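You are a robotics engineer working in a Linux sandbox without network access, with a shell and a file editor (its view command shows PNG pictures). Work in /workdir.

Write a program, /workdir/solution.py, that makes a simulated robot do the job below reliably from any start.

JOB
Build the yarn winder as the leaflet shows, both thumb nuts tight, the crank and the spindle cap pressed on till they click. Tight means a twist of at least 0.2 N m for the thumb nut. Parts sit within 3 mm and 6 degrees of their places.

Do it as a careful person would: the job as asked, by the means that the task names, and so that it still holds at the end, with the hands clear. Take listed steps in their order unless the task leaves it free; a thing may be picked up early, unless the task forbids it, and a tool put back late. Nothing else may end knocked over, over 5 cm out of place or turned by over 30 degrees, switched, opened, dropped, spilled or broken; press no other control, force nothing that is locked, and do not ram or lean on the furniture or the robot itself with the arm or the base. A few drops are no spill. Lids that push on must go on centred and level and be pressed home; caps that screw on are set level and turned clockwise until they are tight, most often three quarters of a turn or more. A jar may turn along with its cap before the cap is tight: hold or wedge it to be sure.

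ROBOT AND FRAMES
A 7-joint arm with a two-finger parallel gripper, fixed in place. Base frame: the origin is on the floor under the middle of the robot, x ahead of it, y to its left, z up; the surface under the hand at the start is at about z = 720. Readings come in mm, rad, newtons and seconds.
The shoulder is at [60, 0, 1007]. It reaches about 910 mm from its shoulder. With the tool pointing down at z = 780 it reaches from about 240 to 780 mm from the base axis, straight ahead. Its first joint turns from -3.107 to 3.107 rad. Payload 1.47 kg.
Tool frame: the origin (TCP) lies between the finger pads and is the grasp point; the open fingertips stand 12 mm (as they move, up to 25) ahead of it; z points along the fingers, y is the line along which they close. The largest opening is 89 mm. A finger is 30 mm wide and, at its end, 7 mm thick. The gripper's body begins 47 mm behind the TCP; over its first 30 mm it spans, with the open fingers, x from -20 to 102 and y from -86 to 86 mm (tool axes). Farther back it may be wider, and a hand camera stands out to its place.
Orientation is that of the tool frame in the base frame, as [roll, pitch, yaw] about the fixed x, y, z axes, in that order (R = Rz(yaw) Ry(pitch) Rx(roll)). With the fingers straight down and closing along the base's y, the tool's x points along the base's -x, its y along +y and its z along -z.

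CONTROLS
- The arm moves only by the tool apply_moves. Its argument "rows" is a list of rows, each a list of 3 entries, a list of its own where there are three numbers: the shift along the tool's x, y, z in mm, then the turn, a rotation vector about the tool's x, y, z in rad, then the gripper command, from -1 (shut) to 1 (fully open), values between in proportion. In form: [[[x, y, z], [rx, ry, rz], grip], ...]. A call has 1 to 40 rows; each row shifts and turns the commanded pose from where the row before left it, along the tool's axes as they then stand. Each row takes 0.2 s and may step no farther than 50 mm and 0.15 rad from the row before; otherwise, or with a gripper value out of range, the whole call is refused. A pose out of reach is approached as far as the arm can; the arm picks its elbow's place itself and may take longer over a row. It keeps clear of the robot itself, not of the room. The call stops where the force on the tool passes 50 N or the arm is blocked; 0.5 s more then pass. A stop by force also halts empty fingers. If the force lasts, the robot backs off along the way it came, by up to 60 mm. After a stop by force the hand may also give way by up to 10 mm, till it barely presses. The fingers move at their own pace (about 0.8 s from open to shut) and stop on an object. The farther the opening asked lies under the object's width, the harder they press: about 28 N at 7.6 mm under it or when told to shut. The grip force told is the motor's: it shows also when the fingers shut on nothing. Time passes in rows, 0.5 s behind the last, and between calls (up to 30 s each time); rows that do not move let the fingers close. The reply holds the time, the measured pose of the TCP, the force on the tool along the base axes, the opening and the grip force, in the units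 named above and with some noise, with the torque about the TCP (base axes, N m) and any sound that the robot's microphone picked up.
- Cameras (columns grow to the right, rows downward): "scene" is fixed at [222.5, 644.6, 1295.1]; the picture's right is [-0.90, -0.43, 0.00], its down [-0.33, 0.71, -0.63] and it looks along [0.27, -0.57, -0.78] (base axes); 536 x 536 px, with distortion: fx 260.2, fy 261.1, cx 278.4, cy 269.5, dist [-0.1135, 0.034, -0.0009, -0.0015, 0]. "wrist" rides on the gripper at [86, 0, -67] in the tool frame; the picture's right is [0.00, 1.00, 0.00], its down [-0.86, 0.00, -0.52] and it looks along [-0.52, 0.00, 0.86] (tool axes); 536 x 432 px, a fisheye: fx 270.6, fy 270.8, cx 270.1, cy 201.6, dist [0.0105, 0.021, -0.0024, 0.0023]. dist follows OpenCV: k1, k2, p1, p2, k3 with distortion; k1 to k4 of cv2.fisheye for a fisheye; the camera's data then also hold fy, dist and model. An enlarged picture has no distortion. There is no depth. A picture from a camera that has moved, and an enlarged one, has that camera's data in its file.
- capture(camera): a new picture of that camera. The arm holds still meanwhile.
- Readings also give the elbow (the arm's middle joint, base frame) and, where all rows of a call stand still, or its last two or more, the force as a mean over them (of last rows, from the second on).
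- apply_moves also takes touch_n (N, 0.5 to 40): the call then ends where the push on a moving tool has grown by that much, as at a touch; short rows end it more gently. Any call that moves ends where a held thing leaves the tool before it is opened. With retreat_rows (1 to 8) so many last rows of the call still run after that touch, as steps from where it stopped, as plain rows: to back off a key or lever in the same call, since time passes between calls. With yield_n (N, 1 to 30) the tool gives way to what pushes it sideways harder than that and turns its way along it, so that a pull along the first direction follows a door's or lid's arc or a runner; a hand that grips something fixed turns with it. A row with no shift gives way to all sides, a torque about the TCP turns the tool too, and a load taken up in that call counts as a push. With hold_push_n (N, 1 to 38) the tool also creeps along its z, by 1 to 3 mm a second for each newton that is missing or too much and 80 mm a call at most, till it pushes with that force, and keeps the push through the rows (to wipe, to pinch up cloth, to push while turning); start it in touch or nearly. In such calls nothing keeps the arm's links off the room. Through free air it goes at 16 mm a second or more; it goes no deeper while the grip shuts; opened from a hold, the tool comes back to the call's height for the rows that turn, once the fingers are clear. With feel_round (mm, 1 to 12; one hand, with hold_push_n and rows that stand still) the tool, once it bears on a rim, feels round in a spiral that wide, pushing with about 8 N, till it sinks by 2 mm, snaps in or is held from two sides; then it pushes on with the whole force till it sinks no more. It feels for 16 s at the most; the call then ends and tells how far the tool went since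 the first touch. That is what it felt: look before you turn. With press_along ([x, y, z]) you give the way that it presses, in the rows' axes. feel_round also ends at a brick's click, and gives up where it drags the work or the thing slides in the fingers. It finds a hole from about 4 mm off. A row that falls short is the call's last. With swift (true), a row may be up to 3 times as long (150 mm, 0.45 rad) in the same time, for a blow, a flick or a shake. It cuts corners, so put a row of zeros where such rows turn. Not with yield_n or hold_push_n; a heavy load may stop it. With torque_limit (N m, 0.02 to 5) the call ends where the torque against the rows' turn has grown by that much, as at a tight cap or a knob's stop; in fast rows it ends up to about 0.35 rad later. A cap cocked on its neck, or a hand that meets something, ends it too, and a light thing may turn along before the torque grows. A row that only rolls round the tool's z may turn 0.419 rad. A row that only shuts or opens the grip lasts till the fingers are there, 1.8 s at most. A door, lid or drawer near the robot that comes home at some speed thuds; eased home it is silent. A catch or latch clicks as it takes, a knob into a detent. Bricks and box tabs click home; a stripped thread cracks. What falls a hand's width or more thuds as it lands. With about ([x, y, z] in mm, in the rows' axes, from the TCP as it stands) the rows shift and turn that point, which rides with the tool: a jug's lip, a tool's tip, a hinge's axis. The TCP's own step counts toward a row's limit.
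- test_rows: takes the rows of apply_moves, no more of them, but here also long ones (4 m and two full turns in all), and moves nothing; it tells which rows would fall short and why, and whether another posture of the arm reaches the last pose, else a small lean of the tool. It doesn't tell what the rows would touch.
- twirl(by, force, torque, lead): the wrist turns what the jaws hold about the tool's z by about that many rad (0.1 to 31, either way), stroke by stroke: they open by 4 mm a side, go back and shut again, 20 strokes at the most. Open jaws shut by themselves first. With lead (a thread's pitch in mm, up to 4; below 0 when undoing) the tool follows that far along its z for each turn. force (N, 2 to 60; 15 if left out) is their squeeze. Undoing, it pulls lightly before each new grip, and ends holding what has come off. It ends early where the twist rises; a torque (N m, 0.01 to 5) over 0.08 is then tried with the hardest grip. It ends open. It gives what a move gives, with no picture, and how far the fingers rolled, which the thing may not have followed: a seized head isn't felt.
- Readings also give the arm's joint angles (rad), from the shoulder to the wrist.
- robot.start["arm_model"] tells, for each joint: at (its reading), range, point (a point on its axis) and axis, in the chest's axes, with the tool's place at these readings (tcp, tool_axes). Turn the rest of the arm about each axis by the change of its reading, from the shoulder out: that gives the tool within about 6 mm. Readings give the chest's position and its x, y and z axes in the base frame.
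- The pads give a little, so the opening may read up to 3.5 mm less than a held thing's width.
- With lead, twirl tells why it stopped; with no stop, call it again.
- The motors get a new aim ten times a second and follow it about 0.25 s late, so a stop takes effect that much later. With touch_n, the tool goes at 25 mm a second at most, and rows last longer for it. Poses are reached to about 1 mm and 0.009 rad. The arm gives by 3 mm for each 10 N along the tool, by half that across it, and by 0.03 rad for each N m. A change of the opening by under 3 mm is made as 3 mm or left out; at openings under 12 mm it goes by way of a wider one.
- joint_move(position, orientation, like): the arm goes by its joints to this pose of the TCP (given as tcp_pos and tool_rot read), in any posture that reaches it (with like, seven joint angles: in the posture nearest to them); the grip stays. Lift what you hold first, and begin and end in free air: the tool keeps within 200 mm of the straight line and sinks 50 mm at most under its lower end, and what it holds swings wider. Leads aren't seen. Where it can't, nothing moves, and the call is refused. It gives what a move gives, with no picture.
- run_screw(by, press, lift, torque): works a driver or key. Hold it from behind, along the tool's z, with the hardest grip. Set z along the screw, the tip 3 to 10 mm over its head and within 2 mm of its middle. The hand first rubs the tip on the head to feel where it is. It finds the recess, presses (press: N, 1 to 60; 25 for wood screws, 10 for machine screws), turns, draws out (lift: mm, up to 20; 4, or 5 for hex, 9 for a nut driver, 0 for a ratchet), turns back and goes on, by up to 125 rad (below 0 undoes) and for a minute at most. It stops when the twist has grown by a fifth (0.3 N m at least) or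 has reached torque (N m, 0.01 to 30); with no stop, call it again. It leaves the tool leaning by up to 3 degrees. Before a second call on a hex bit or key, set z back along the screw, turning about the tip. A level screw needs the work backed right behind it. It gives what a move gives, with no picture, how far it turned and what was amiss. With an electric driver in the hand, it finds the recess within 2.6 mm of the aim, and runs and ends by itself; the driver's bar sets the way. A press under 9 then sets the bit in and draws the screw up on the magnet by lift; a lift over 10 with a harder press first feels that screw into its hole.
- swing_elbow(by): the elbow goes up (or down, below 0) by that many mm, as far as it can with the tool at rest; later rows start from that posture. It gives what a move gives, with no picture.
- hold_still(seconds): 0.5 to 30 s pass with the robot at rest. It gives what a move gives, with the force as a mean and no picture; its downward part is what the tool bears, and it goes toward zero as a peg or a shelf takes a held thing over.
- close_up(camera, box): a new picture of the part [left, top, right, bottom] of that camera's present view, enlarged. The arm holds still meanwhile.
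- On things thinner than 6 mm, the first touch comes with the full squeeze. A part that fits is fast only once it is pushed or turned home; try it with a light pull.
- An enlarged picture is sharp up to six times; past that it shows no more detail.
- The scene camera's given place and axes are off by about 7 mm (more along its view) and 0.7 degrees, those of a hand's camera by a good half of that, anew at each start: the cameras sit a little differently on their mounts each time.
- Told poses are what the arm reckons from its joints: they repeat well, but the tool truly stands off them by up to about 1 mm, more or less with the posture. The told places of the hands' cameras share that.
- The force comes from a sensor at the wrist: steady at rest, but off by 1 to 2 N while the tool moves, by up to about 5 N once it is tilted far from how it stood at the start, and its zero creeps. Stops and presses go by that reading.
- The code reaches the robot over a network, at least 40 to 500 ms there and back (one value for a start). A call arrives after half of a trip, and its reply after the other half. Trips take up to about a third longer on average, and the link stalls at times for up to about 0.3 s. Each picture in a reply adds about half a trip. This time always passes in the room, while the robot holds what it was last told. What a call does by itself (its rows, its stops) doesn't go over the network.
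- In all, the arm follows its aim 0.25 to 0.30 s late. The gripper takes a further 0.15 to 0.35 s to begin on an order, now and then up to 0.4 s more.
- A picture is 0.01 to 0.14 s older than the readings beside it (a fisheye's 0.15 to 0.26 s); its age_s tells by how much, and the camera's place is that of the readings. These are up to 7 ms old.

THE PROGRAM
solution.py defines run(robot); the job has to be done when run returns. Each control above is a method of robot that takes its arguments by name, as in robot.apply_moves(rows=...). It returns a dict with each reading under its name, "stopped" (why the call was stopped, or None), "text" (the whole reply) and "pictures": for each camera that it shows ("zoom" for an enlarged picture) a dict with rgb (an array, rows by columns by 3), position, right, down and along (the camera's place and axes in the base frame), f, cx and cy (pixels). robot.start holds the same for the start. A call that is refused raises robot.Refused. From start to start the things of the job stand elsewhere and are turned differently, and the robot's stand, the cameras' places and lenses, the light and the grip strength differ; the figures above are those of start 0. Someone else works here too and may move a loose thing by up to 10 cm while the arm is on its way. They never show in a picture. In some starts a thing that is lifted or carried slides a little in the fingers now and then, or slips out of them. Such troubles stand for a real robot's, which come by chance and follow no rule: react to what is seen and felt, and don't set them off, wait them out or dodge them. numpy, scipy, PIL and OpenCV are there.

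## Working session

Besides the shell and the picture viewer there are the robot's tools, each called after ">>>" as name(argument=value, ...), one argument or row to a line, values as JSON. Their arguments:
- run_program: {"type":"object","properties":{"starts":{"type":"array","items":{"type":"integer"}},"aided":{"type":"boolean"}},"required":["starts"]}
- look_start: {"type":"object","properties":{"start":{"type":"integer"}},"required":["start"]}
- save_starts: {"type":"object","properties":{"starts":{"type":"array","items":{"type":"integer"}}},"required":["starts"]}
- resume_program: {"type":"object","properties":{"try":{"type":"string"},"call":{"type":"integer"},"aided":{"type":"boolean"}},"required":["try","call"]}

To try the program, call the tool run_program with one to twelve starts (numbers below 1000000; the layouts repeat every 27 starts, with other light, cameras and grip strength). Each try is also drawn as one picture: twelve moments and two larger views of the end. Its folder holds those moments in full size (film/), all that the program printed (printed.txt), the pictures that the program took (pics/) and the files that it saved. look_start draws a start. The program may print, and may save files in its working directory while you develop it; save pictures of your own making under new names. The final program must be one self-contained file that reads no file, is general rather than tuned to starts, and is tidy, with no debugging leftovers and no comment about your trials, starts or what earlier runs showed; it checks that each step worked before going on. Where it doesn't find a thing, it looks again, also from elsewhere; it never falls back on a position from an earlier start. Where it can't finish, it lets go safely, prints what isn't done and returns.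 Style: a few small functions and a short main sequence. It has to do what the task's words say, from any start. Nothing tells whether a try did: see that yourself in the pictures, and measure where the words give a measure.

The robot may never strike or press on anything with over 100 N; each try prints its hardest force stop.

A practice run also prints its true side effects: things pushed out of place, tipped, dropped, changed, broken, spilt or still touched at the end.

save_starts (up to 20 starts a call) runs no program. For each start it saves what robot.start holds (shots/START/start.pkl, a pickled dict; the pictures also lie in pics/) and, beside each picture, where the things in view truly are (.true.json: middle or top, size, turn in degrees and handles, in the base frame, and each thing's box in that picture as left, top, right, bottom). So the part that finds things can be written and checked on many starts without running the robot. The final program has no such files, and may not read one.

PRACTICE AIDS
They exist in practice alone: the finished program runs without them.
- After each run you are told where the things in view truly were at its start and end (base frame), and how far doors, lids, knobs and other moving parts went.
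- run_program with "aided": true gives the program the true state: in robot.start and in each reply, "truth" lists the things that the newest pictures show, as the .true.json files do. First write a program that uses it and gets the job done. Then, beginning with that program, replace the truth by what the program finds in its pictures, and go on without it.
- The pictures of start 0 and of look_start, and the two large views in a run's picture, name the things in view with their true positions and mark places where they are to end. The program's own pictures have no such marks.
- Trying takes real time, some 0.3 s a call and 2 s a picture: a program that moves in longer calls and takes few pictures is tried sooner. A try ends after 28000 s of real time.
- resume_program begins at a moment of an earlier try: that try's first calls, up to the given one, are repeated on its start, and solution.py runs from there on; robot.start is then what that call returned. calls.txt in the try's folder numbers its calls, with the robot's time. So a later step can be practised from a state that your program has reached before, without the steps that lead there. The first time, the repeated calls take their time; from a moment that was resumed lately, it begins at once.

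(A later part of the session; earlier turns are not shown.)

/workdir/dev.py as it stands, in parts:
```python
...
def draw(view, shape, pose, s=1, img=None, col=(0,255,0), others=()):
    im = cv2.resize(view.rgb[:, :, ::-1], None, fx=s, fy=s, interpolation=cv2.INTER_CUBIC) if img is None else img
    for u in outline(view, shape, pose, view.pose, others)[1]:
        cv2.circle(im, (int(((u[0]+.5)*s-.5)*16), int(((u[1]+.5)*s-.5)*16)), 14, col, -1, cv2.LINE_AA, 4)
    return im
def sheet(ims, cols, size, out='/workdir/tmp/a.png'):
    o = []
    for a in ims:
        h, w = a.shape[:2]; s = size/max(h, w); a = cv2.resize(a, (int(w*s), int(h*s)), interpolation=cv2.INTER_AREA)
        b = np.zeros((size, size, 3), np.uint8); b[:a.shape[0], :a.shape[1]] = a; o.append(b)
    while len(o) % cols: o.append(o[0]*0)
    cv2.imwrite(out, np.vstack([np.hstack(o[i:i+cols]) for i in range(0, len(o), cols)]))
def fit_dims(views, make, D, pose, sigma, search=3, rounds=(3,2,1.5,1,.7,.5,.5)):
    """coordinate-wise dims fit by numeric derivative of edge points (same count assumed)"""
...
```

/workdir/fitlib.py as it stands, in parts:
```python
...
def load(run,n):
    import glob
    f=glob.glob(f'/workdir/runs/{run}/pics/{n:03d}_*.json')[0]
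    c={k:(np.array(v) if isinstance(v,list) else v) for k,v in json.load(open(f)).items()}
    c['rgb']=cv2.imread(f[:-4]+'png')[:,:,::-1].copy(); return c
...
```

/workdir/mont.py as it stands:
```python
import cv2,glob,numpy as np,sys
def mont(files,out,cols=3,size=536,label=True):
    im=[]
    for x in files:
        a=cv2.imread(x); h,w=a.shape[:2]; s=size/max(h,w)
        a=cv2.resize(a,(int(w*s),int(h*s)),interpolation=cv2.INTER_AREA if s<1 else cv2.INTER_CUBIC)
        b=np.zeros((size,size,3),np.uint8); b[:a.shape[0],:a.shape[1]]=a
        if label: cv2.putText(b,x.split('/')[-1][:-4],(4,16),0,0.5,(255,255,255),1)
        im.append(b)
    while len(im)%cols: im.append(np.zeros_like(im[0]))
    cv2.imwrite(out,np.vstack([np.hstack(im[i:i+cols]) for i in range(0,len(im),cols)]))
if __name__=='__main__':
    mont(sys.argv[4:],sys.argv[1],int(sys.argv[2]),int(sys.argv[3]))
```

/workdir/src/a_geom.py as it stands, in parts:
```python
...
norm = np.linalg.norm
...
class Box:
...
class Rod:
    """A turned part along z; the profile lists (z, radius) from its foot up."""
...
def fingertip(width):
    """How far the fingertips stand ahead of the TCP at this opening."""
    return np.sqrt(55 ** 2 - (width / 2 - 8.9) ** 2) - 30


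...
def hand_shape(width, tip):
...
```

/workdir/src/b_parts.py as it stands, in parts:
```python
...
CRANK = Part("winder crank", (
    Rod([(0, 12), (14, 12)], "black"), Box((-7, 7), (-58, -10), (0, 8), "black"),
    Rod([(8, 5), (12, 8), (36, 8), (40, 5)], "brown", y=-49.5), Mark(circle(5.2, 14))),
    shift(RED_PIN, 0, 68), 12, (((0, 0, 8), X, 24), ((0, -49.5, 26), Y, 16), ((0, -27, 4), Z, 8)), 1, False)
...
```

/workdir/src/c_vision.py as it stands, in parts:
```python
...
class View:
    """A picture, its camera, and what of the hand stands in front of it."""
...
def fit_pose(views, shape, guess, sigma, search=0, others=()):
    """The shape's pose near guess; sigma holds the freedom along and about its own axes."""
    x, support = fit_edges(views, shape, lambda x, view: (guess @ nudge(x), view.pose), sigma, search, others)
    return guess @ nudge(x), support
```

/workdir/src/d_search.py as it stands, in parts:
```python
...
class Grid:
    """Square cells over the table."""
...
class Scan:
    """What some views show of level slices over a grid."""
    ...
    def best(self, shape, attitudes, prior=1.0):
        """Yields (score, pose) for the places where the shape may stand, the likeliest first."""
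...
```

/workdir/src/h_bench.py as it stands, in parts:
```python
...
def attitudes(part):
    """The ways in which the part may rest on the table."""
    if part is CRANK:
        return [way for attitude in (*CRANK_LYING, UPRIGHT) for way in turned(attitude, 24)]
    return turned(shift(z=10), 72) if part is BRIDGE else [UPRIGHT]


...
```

View /workdir/start0/pics/000_scene.png

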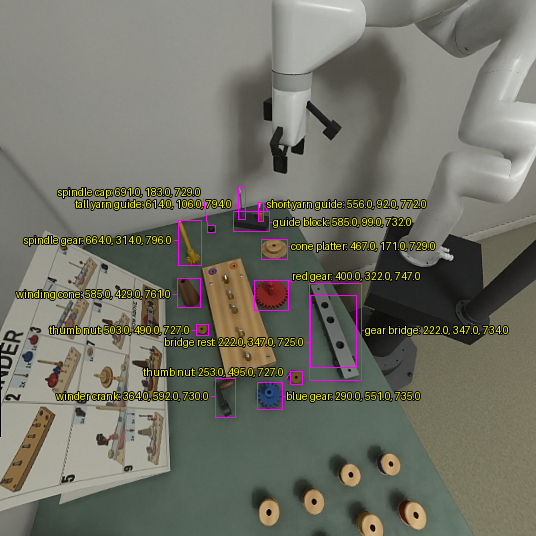

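```bash
cd /workdir/runs/017_start0; cat printed.txt | cut -c1-200 | tail -22; grep -n "PLAN" log.txt; sed -E "s/\{'(hardest|mean force)[^}]*\}//" log.txt | awk '/PLAN winder/{f=1} f' | grep -v "hold_" | cut -c1-230 | head -75
```

```text
20 [ 2.46 -0.4  -3.07] None [-0.02, -0.17, 0.03] [3.2, -1.5, 2.9] 25.2
24 [ 0.84 -0.42 -2.97] None [-0.08, -0.07, 0.03] [3.1, 1.4, 2.4] 25.2
28 [ 1.16 -0.34 -2.96] None [-0.07, -0.07, 0.01] [3.9, -1.6, 2.3] 25.2
31 [ 1.51 -0.24 -2.97] stopped in row 9: the torque grew by the amount asked; the commanded pose is now the measured one [-0.07, -0.07, -0.11] [-1.2, -0.2, 2.1] 25.6
winder crank: there is no way to grasp it
winder crank: the fingers met something
winder crank: there is no way to grasp it
winder crank: the fingers met something
winder crank: the fingers met something
cone platter gap 109.32
winding cone gap 82.81
spindle cap: it is not where it was
spindle cap: it is not where it was
spindle cap: it is not where it was
spindle cap: it is not where it was
spindle cap: it is not where it was
tall yarn guide gap -0.36
15 -0.65 , 1.0]]
hardest press of base, trunk or arm so far: 36 N
short yarn guide gap 15.08
15 -0.02 , 1.0]]
hardest press of base, trunk or arm so far: 36 N
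26:PLAN red gear ('0.1', 18, '(400.4 322.9 763.0 h51.8 l0.0)', '(406.7 464.2 787.5 h83.6 l0.0)')
49:PLAN blue gear ('1.6', 18, '(289.5 552.1 761.0 h66.3 l0.0)', '(453.8 417.1 785.5 h55.8 l0.0)')
72:PLAN spindle gear ('0.0', 10, '(664.2 315.1 840.9 h13.8 l0.0)', '(483.9 387.0 865.3 h45.5 l0.0)')
94:PLAN gear bridge ('2.3', 34, '(207.8 366.4 752.9 h128.5 l0.0)', '(425.8 445.1 780.4 h135.0 l0.0)')
115:PLAN left thumb nut ('0.6', 26, '(253.2 495.7 748.8 h75.0 l0.0)', '(364.3 506.6 794.3 h60.0 l0.0)')
260:PLAN winder crank None
261:PLAN winder crank None
262:PLAN winder crank None
265:PLAN winder crank None
266:PLAN winder crank None
268:PLAN winder crank ('13.4', 8, '(382.0 599.1 753.6 h140.5 l44.6)', '(252.0 514.7 753.6 h65.5 l44.6)')
278:PLAN winder crank None
279:PLAN winder crank None
280:PLAN winder crank None
283:PLAN winder crank None
284:PLAN winder crank None
286:PLAN winder crank ('13.4', 8, '(381.5 599.2 753.6 h140.6 l44.6)', '(252.0 514.8 753.6 h65.6 l44.6)')
296:PLAN winder crank None
297:PLAN winder crank None
299:PLAN winder crank ('13.4', 8, '(385.3 596.3 753.6 h140.5 l44.6)', '(252.0 514.7 753.6 h65.5 l44.6)')
310:PLAN cone platter ('9.9', 48, '(470.4 173.4 756.8 h30.0 l-40.0)', '(487.3 386.1 824.8 h-15.0 l-40.0)')
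331:PLAN winding cone ('0.0', 34, '(585.5 429.9 792.4 h15.0 l0.0)', '(483.9 387.0 878.4 h45.0 l0.0)')
362:PLAN tall yarn guide ('0.7', 5, '(615.1 106.6 862.6 h102.5 l0.0)', '(575.0 338.3 860.1 h45.0 l0.0)')
384:PLAN short yarn guide ('0.6', 5, '(556.2 93.1 817.6 h100.4 l0.0)', '(532.6 295.9 815.1 h45.0 l0.0)')
PLAN winder crank None
PLAN winder crank None
PLAN winder crank None
  #289 approach<inspect apply 2  t505 (334.1 592.1 900.8 h2.9 l27.7) F [0.5, -1.3, 0.2] T [0.17, 0.08, 0.09] w 41.6   q [1.3, 0.6, -0.0, 1.5, -0.6, 0.9, 1.5]
  fit41 measure winder crank [-7.12  0.54 -5.61 95.53] sup 0.63 [358.68 623.55 731.99]
PLAN winder crank None
PLAN winder crank None
  #293 test every row is in reach
PLAN winder crank ('13.4', 8, '(382.0 599.1 753.6 h140.5 l44.6)', '(252.0 514.7 753.6 h65.5 l44.6)')
  #294 set_fingers<take apply 2  t510 (334.0 592.1 900.8 h2.9 l27.7) F [0.5, -1.4, 0.3] T [0.18, 0.1, 0.09] w 23.6   q 
  #295 approach<take apply 21  t515 (422.6 565.8 808.1 h140.5 l44.8) F [-1.2, 2.5, 1.0] T [-0.33, -0.22, 0.13] w 23.6   q [0.1, 1.4, 1.3, 1.2, -0.5, 1.1, -1.5]
  fit42 measure winder crank [-0.61 -0.44  0.38  5.6 ] sup 0.56 [358.07 623.11 731.99]
  #298 approach<take apply 3  t518 (381.2 598.9 792.4 h140.8 l44.6) F [-1.6, 2.6, 0.7] T [-0.33, -0.26, 0.1] w 23.6   q [0.2, 1.4, 1.2, 1.2, -0.5, 1.0, -1.4]
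  #299 take<move_aside apply 1  t519 (381.7 599.3 792.5 h140.9 l44.5) F [-1.8, 2.6, 0.6] T [-0.32, -0.26, 0.1] w 23.6   q 
  #300 take<move_aside apply 1 {'touch_n': 6} t521 (388.5 601.6 763.2 h140.3 l44.3) F [-1.8, 2.8, 0.8] T [-0.35, -0.26, 0.11] w 23.6  {'the forearm leant on something, up to 29 N': ''} q 
  #301 approach<inspect apply 1  t522 (383.0 600.1 784.2 h140.7 l44.4) F [-1.8, 2.8, 0.8] T [-0.34, -0.26, 0.1] w 23.6  {'the forearm leant on something, up to 34 N': '', 'hardest press of base, trunk or arm so far': '33 N'} q [0.
  #302 approach<inspect apply 6  t524 (378.8 568.0 898.1 h122.9 l28.0) F [-1.2, 2.6, 1.2] T [-0.4, -0.23, 0.02] w 23.6  {'the forearm leant on something, up to 7 N': '', 'hardest press of base, trunk or arm so far': '33 N'} q [0.1
  fit43 measure winder crank [-2.22 -2.64 -0.06 91.83] sup 0.43 [361.58 620.38 732.  ]
PLAN winder crank None
PLAN winder crank None
PLAN winder crank None
  #306 approach<inspect apply 2  t529 (381.0 565.4 899.7 h122.5 l28.1) F [-1.0, 2.2, 0.9] T [-0.34, -0.17, 0.04] w 23.6   q [0.1, 1.0, 1.2, 1.6, -0.6, 0.9, -0.9]
  fit44 measure winder crank [-3.64  0.56 -2.26 97.4 ] sup 0.64 [358.16 623.58 732.  ]
PLAN winder crank None
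PLAN winder crank None
  #310 test every row is in reach
PLAN winder crank ('13.4', 8, '(381.5 599.2 753.6 h140.6 l44.6)', '(252.0 514.8 753.6 h65.6 l44.6)')
  #311 set_fingers<take apply 2  t534 (381.4 565.3 899.8 h122.5 l28.1) F [-0.9, 2.0, 1.1] T [-0.32, -0.17, 0.04] w 23.6   q 
  #312 approach<take apply 6  t536 (421.4 565.9 807.3 h140.6 l45.0) F [-2.3, 2.8, 0.7] T [-0.34, -0.3, 0.07] w 23.6   q [0.1, 1.4, 1.3, 1.2, -0.5, 1.1, -1.5]
  fit45 measure winder crank [-0.14 -0.48 -4.07  3.83] sup 0.66 [358.02 623.1  731.99]
  #315 approach<take apply 3  t539 (382.2 598.5 790.6 h140.8 l44.3) F [-1.2, 2.5, 0.9] T [-0.33, -0.23, 0.11] w 23.6   q [0.2, 1.4, 1.2, 1.2, -0.5, 1.0, -1.4]
  #316 take<move_aside apply 1  t540 (381.3 598.4 790.5 h140.9 l44.4) F [-1.5, 2.7, 0.9] T [-0.34, -0.24, 0.12] w 23.6   q 
  #317 take<move_aside apply 1 {'touch_n': 6} t542 (389.0 601.4 764.1 h140.2 l44.5) F [-1.7, 2.9, 1.1] T [-0.37, -0.28, 0.12] w 23.6  {'the forearm leant on something, up to 36 N': '', 'hardest press of base, trunk or arm so far':
  #318 approach<inspect apply 1  t543 (383.3 599.5 780.5 h140.5 l44.5) F [-1.9, 2.9, 0.7] T [-0.35, -0.27, 0.12] w 23.6  {'the forearm leant on something, up to 36 N': '', 'hardest press of base, trunk or arm so far': '36 N'} q [0
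  #319 approach<inspect apply 6  t545 (378.1 568.0 899.3 h123.2 l28.1) F [-2.3, 2.0, 0.5] T [-0.28, -0.31, -0.05] w 23.6  {'the forearm leant on something, up to 9 N': '', 'hardest press of base, trunk or arm so far': '36 N'} q [0
  fit46 measure winder crank [-1.81 -2.32  0.93 96.1 ] sup 0.45 [361.99 620.69 732.  ]
PLAN winder crank None
PLAN winder crank None
  #323 test every row is in reach
PLAN winder crank ('13.4', 8, '(385.3 596.3 753.6 h140.5 l44.6)', '(252.0 514.7 753.6 h65.5 l44.6)')
  #324 set_fingers<take apply 2  t550 (377.7 568.4 899.1 h123.3 l28.2) F [-1.5, 2.0, 0.8] T [-0.3, -0.23, 0.0] w 23.6   q 
  #325 approach<take apply 6  t552 (425.2 563.1 805.9 h140.7 l44.9) F [-2.0, 2.9, 0.7] T [-0.35, -0.28, 0.11] w 23.6   q [0.1, 1.4, 1.2, 1.2, -0.5, 1.1, -1.5]
  fit47 measure winder crank [-4.07  2.61 -1.98  7.85] sup 0.56 [357.92 623.31 732.  ]
  #328 approach<take apply 3  t555 (381.7 598.7 792.7 h140.8 l44.5) F [-1.6, 2.6, 0.5] T [-0.32, -0.25, 0.1] w 23.6   q [0.2, 1.4, 1.2, 1.2, -0.5, 1.0, -1.4]
  #329 take<move_aside apply 1  t556 (380.8 598.9 792.8 h140.9 l44.6) F [-1.7, 2.8, 0.9] T [-0.36, -0.26, 0.11] w 23.6   q 
  #330 take<move_aside apply 1 {'touch_n': 6} t558 (388.3 601.3 762.1 h140.6 l44.5) F [-1.7, 2.7, 0.7] T [-0.33, -0.25, 0.11] w 23.6  {'the forearm leant on something, up to 30 N': '', 'hardest press of base, trunk or arm so far':
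  #331 approach<inspect apply 1  t559 (381.8 599.5 784.1 h140.9 l44.4) F [-1.7, 2.6, 0.2] T [-0.31, -0.23, 0.11] w 23.6  {'the forearm leant on something, up to 37 N': '', 'hardest press of base, trunk or arm so far': '36 N'} q [0
  #332 approach<inspect apply 16  t562 (466.5 143.5 898.5 h83.1 l28.0) F [-0.9, 1.7, 1.0] T [-0.29, -0.12, -0.08] w 23.6  {'the forearm leant on something, up to 5 N': '', 'hardest press of base, trunk or arm so far': '36 N'} q [-
  fit48 measure cone platter [-2.41 -3.35 -4.41 -0.  ] sup 0.65 [467.39 171.66 720.  ]
  #336 test every row is in reach
PLAN cone platter ('9.9', 48, '(470.4 173.4 756.8 h30.0 l-40.0)', '(487.3 386.1 824.8 h-15.0 l-40.0)')
  #337 set_fingers<take apply 2  t567 (466.0 144.3 898.4 h83.1 l28.0) F [-0.7, 1.6, 0.8] T [-0.26, -0.09, -0.06] w 63.6   q 
  #338 approach<take apply 17  t571 (512.4 197.7 814.1 h30.3 l-40.0) F [-1.2, 0.7, 0.4] T [-0.06, -0.2, 0.11] w 63.6   q [0.0, 1.0, 0.7, 1.2, -0.5, 1.8, 0.2]
  fit49 measure cone platter [  0.41   0.13 -14.45   0.  ] sup 0.63 [467.8  171.8  719.98]
  #341 approach<take apply 3  t574 (471.5 174.1 787.5 h29.9 l-40.0) F [-1.4, 0.9, 0.2] T [-0.09, -0.19, 0.13] w 63.6   q [-0.1, 0.9, 0.8, 1.5, -0.5, 1.7, 0.3]
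  #342 take<put_on apply 1  t576 (470.3 173.9 787.1 h29.9 l-40.0) F [-1.2, 0.9, 0.1] T [-0.1, -0.16, 0.13] w 63.6   q 
  #343 take<put_on apply 1 {'touch_n': 6} t578 (470.3 173.9 756.1 h29.8 l-40.0) F [-1.5, 0.9, 0.3] T [-0.09, -0.21, 0.14] w 63.6   q 
  fit50 measure cone platter [ -0.56   0.3  -47.96   0.  ] sup 0.57 [467.24 172.1  719.93]
  #346 set_fingers<take apply 2  t582 (470.3 174.0 756.6 h29.9 l-40.0) F [-1.5, 0.8, 0.4] T [-0.07, -0.21, 0.14] w 46.4   q 
  #347 approach<put_on apply 1  t582 (469.6 173.7 776.4 h29.9 l-40.0) F [-1.3, 0.5, -0.5] T [-0.06, -0.15, 0.1] w 46.4   q [-0.1, 0.9, 0.8, 1.5, -0.5, 1.7, 0.3]
  #348 approach<put_on apply 10  t585 (488.1 386.3 953.7 h-15.1 l-40.3) F [-1.9, 2.6, 0.3] T [-0.32, -0.28, 0.2] w 46.4   q [0.2, 1.0, 0.8, 0.9, -0.0, 1.8, 1.1]
  fit51 measure_held cone platter [ 0.07 -0.25 -0.49  0.33  4.15 -0.29] sup 0.56 [484.54 387.26 917.3 ]
  #351 put_on<fit_on apply 1  t587 (486.9 385.6 953.5 h-14.9 l-40.3) F [-2.2, 2.2, 0.1] T [-0.27, -0.3, 0.15] w 46.4   q 
  #352 lower<put_on apply 4 {'touch_n': 8} t589 (487.0 387.1 933.6 h-14.9 l-40.3) F [-2.1, 2.3, -0.7] T [-0.25, -0.21, 0.17] w 46.4 stopped in row 1: the force on the tool changed by as much as was asked; the commanded pose now li
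  #353 set_fingers<let_go apply 2  t591 (486.6 386.3 934.1 h-14.9 l-39.9) F [-1.9, 2.1, 0.3] T [-0.23, -0.26, 0.15] w 63.6   q 
  #354 approach<let_go apply 1  t592 (486.4 386.0 964.8 h-15.0 l-39.9) F [-2.0, 2.9, 0.3] T [-0.34, -0.27, 0.2] w 63.6   q [0.2, 1.0, 0.8, 0.9, -0.0, 1.9, 1.1]
  #355 approach<let_go apply 2  t592 (487.1 386.8 965.4 h-15.0 l-40.3) F [-2.0, 2.1, 0.4] T [-0.25, -0.29, 0.14] w 63.6   q [0.2, 1.0, 0.8, 0.8, -0.0, 1.9, 1.1]
  fit52 measure cone platter [-0.13 -0.34  1.49  0.  ] sup 0.47 [483.78 386.66 787.99]
  #358 approach<inspect apply 11  t597 (558.9 439.2 932.3 h-21.1 l27.7) F [0.7, -2.0, 0.4] T [0.27, 0.12, 0.12] w 63.6   q [0.5, 0.6, 0.5, 1.4, -0.8, 1.1, 1.6]
  fit53 measure winding cone [-0.34 -1.1  -0.13  0.  ] sup 0.58 [585.45 429.92 720.  ]
  #362 test every row is in reach
PLAN winding cone ('0.0', 34, '(585.5 429.9 792.4 h15.0 l0.0)', '(483.9 387.0 878.4 h45.0 l0.0)')
  #363 set_fingers<take apply 2  t600 (558.6 439.6 931.9 h-21.1 l27.7) F [0.5, -2.0, 0.5] T [0.28, 0.09, 0.13] w 49.6   q 
  #364 approach<take apply 9  t603 (585.3 429.9 867.9 h15.2 l0.0) F [-0.7, 0.3, 1.2] T [-0.04, -0.1, -0.01] w 49.6   q [0.3, 1.0, 0.7, 1.1, -0.5, 1.3, 0.7]
  fit54 measure winding cone [ 0.08  0.08 -7.83 -0.  ] sup 0.78 [585.54 430.   719.99]
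```

```bash
cd /workdir/runs/017_start0; grep -n "spindle cap" log.txt | head -3 | cut -c1-150; python3 ../../mont.py ../../tmp/a.png 3 420 fit041.jpg fit043.jpg fit045.jpg fit051.jpg fit052.jpg fit059.jpg; sed -n 100,104p calls.txt | cut -c1-200; ls | grep -v fit
```

```text
13:STOCK {'base': [442.0, 429.0], 'block': [586.0, 101.0], 'tall yarn guide': [615.0, 107.0], 'short yarn guide': [556.0, 95.0], 'red gear': [402.0, 3
350:  fit58 measure spindle cap [-2.27  0.89 -1.59 -0.  ] sup 0.28 [691.52 183.91 720.  ]
352:  fit59 measure spindle cap [-2.2  -0.84 -1.48 -0.  ] sup 0.28 [691.6  184.18 720.  ]
100 142.9 s close_up
101 143.9 s apply_moves
102 146.7 s apply_moves
103 148.5 s apply_moves
104 149.9 s apply_moves
calls.txt
film
film.png
log.txt
pics
printed.txt
solution.py
views.pkl
```

View /workdir/tmp/a.png

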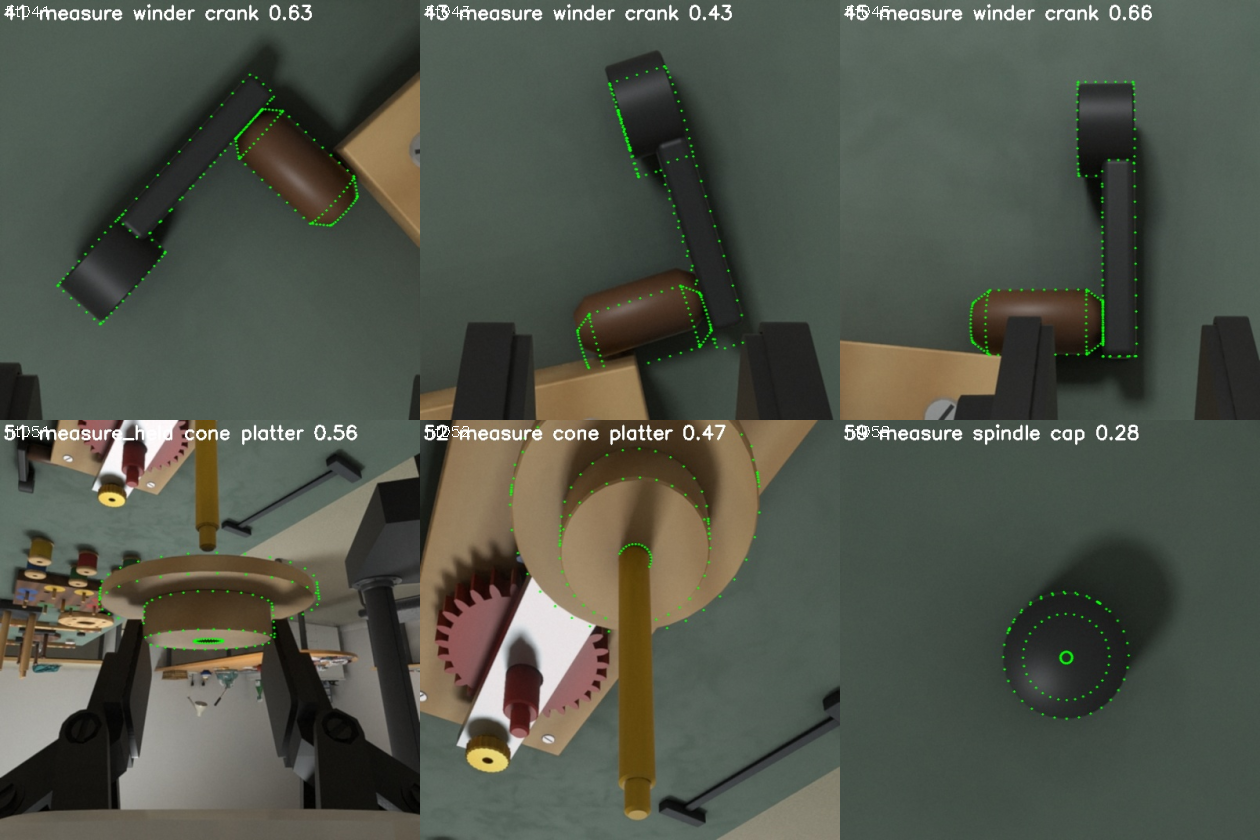

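```bash
cd /workdir; cat >> dev.py <<'E'
def load_views(run):
    d = glob.glob(f'/workdir/runs/{run}*')[0]; out = []
    files = sorted(f for f in glob.glob(d + '/pics/*.json') if not f.endswith('true.json'))
    meta = pickle.load(open(d + '/views.pkl', 'rb')); files = files[len(files) - len(meta):]
    for c, f in zip(meta, files):
        p = {k: (np.array(v) if isinstance(v, list) else v) for k, v in json.load(open(f)).items()}
        p['rgb'] = cv2.imread(f[:-4] + 'png')[:, :, ::-1].copy()
        w = round(c['width']); v = View(p, cover=[(hand_shape(w, round(fingertip(w))), c['tool'])]); v.pose = c['pose']; v.call, v.who, v.tool, v.width = c['call'], c['who'], c['tool'], w
        assert norm(v.told - c['told']) < 0.5, (f, v.told, c['told'])
        out.append(v)
    return out
E
cat > tmp/t1.py <<'E'
exec(open('/workdir/dev.py').read())
V=load_views('017'); 
vs=[v for v in V if 288<v.call<332 and v.who=='measure']; print([v.call for v in vs])
def make(D): return (Rod([(0,D['hr']),(D['hh'],D['hr'])]), Box((-D['aw'],D['aw']),(-D['ae'],-10),(D['a0'],D['a1'])), Rod([(D['k0'],D['kr0']),(D['k1'],D['kr']),(D['k2'],D['kr']),(D['k3'],D['kr3'])],y=-D['ky']))
D=dict(hr=12,hh=14,aw=7,ae=57,a0=0.5,a1=7,k0=8,kr0=5,k1=12,kr=8,k2=36,k3=40,kr3=5,ky=49.5)
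sc=Scan([v for v in V if 288<v.call<291 and v.who=='locate'],Grid((360,620),100))
_,g=next(sc.best(CRANK.shape,attitudes(CRANK)))
for i in range(3): g,s=fit_pose(vs[:1],make(D),g,[.5,3,3,.1,.01,.02],7); print(s,g[:3,3])
D,P=fit_dims(vs,make,D,g,[1,1,1,.03,.03,.03]); D,P=fit_dims(vs,make,D,P,[1,1,1,.03,.03,.03]); print(D); print(P)
sheet([draw(v,make(D),P) for v in vs[:3]],3,440)
E
python3 tmp/t1.py
```

```text
[292, 297, 305, 309, 314, 322, 327]Traceback (most recent call last):
  File "/workdir/tmp/t1.py", line 7, in <module>
    _,g=next(sc.best(CRANK.shape,attitudes(CRANK)))
        ~~~~^^^^^^^^^^^^^^^^^^^^^^^^^^^^^^^^^^^^^^^
  File "/workdir/src/d_search.py", line 98, in best
    scores = np.array([self.scores(shape, attitude) for attitude in attitudes])
                       ~~~~~~~~~~~^^^^^^^^^^^^^^^^^
  File "/workdir/src/d_search.py", line 93, in scores
    total += weight / len(points) * np.roll(layer, np.rint(-point[:2] / self.grid.cell).astype(int), (0, 1))
                                    ~~~~~~~^^^^^^^^^^^^^^^^^^^^^^^^^^^^^^^^^^^^^^^^^^^^^^^^^^^^^^^^^^^^^^^^^
    axis = normalize_axis_tuple(axis, a.ndim, allow_duplicate=True)
    axis = tuple(normalize_axis_index(ax, ndim, argname) for ax in axis)
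    axis = tuple(normalize_axis_index(ax, ndim, argname) for ax in axis)
                 ~~~~~~~~~~~~~~~~~~~~^^^^^^^^^^^^^^^^^^^
numpy.exceptions.AxisError: axis 0 is out of bounds for array of dimension 0
```

View /workdir/tmp/a.png

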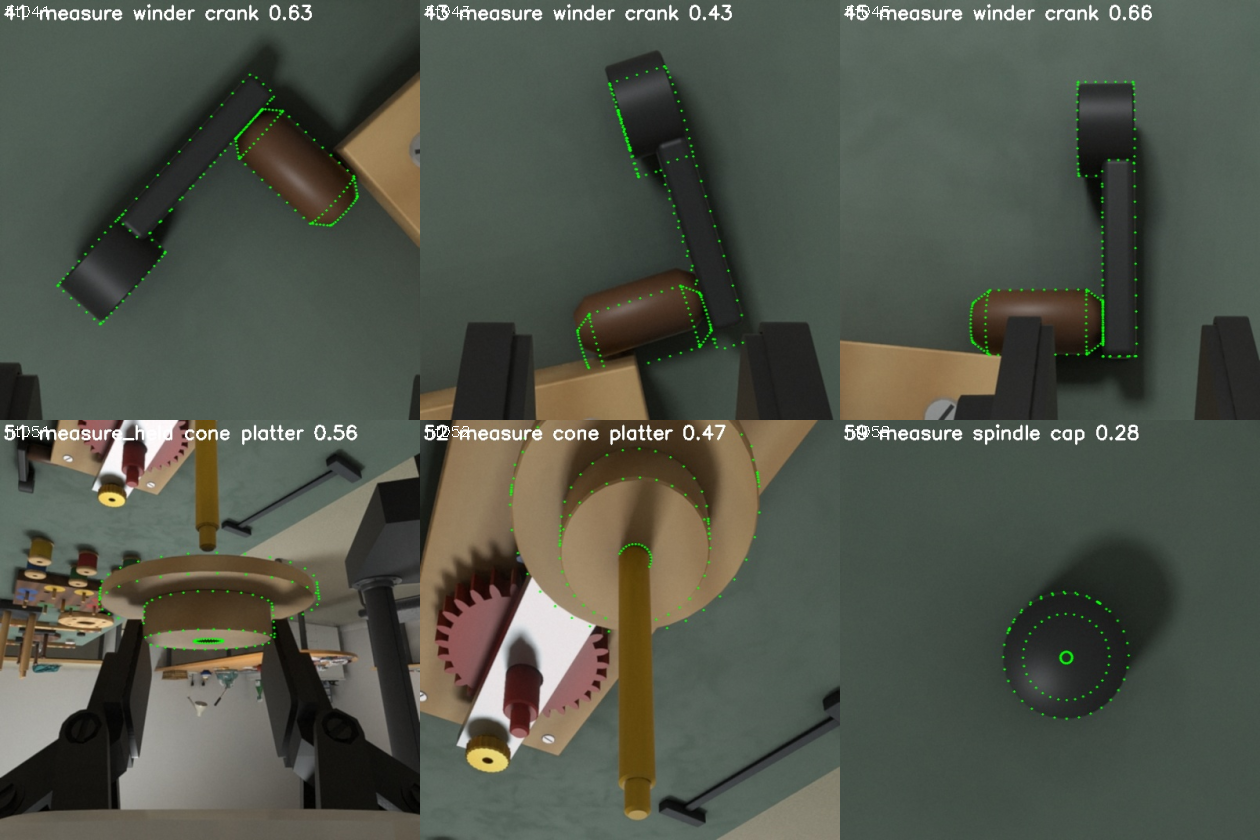

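```bash
cd /workdir; sed -i 's/288<v.call<291/288<v.call<293/' tmp/t1.py; python3 tmp/t1.py
```

```text
[292, 297, 305, 309, 314, 322, 327]
0.5384158836075322 [358.78 623.54 732.25]
0.5421392301527354 [358.76 623.5  732.13]
0.5430039341133353 [358.79 623.45 732.  ]
{'hr': 11.74, 'hh': 13.95, 'aw': 7.15, 'ae': 58.18, 'a0': -0.19, 'a1': 7.93, 'k0': 8.14, 'kr0': 5.16, 'k1': 12.04, 'kr': 8.0, 'k2': 36.22, 'k3': 40.12, 'kr3': 4.83, 'ky': 49.41}
[[  0.03  -0.77  -0.64 358.34]
 [ -0.07   0.63  -0.77 623.49]
 [  1.     0.07  -0.04 731.71]
 [  0.     0.     0.     1.  ]]
```

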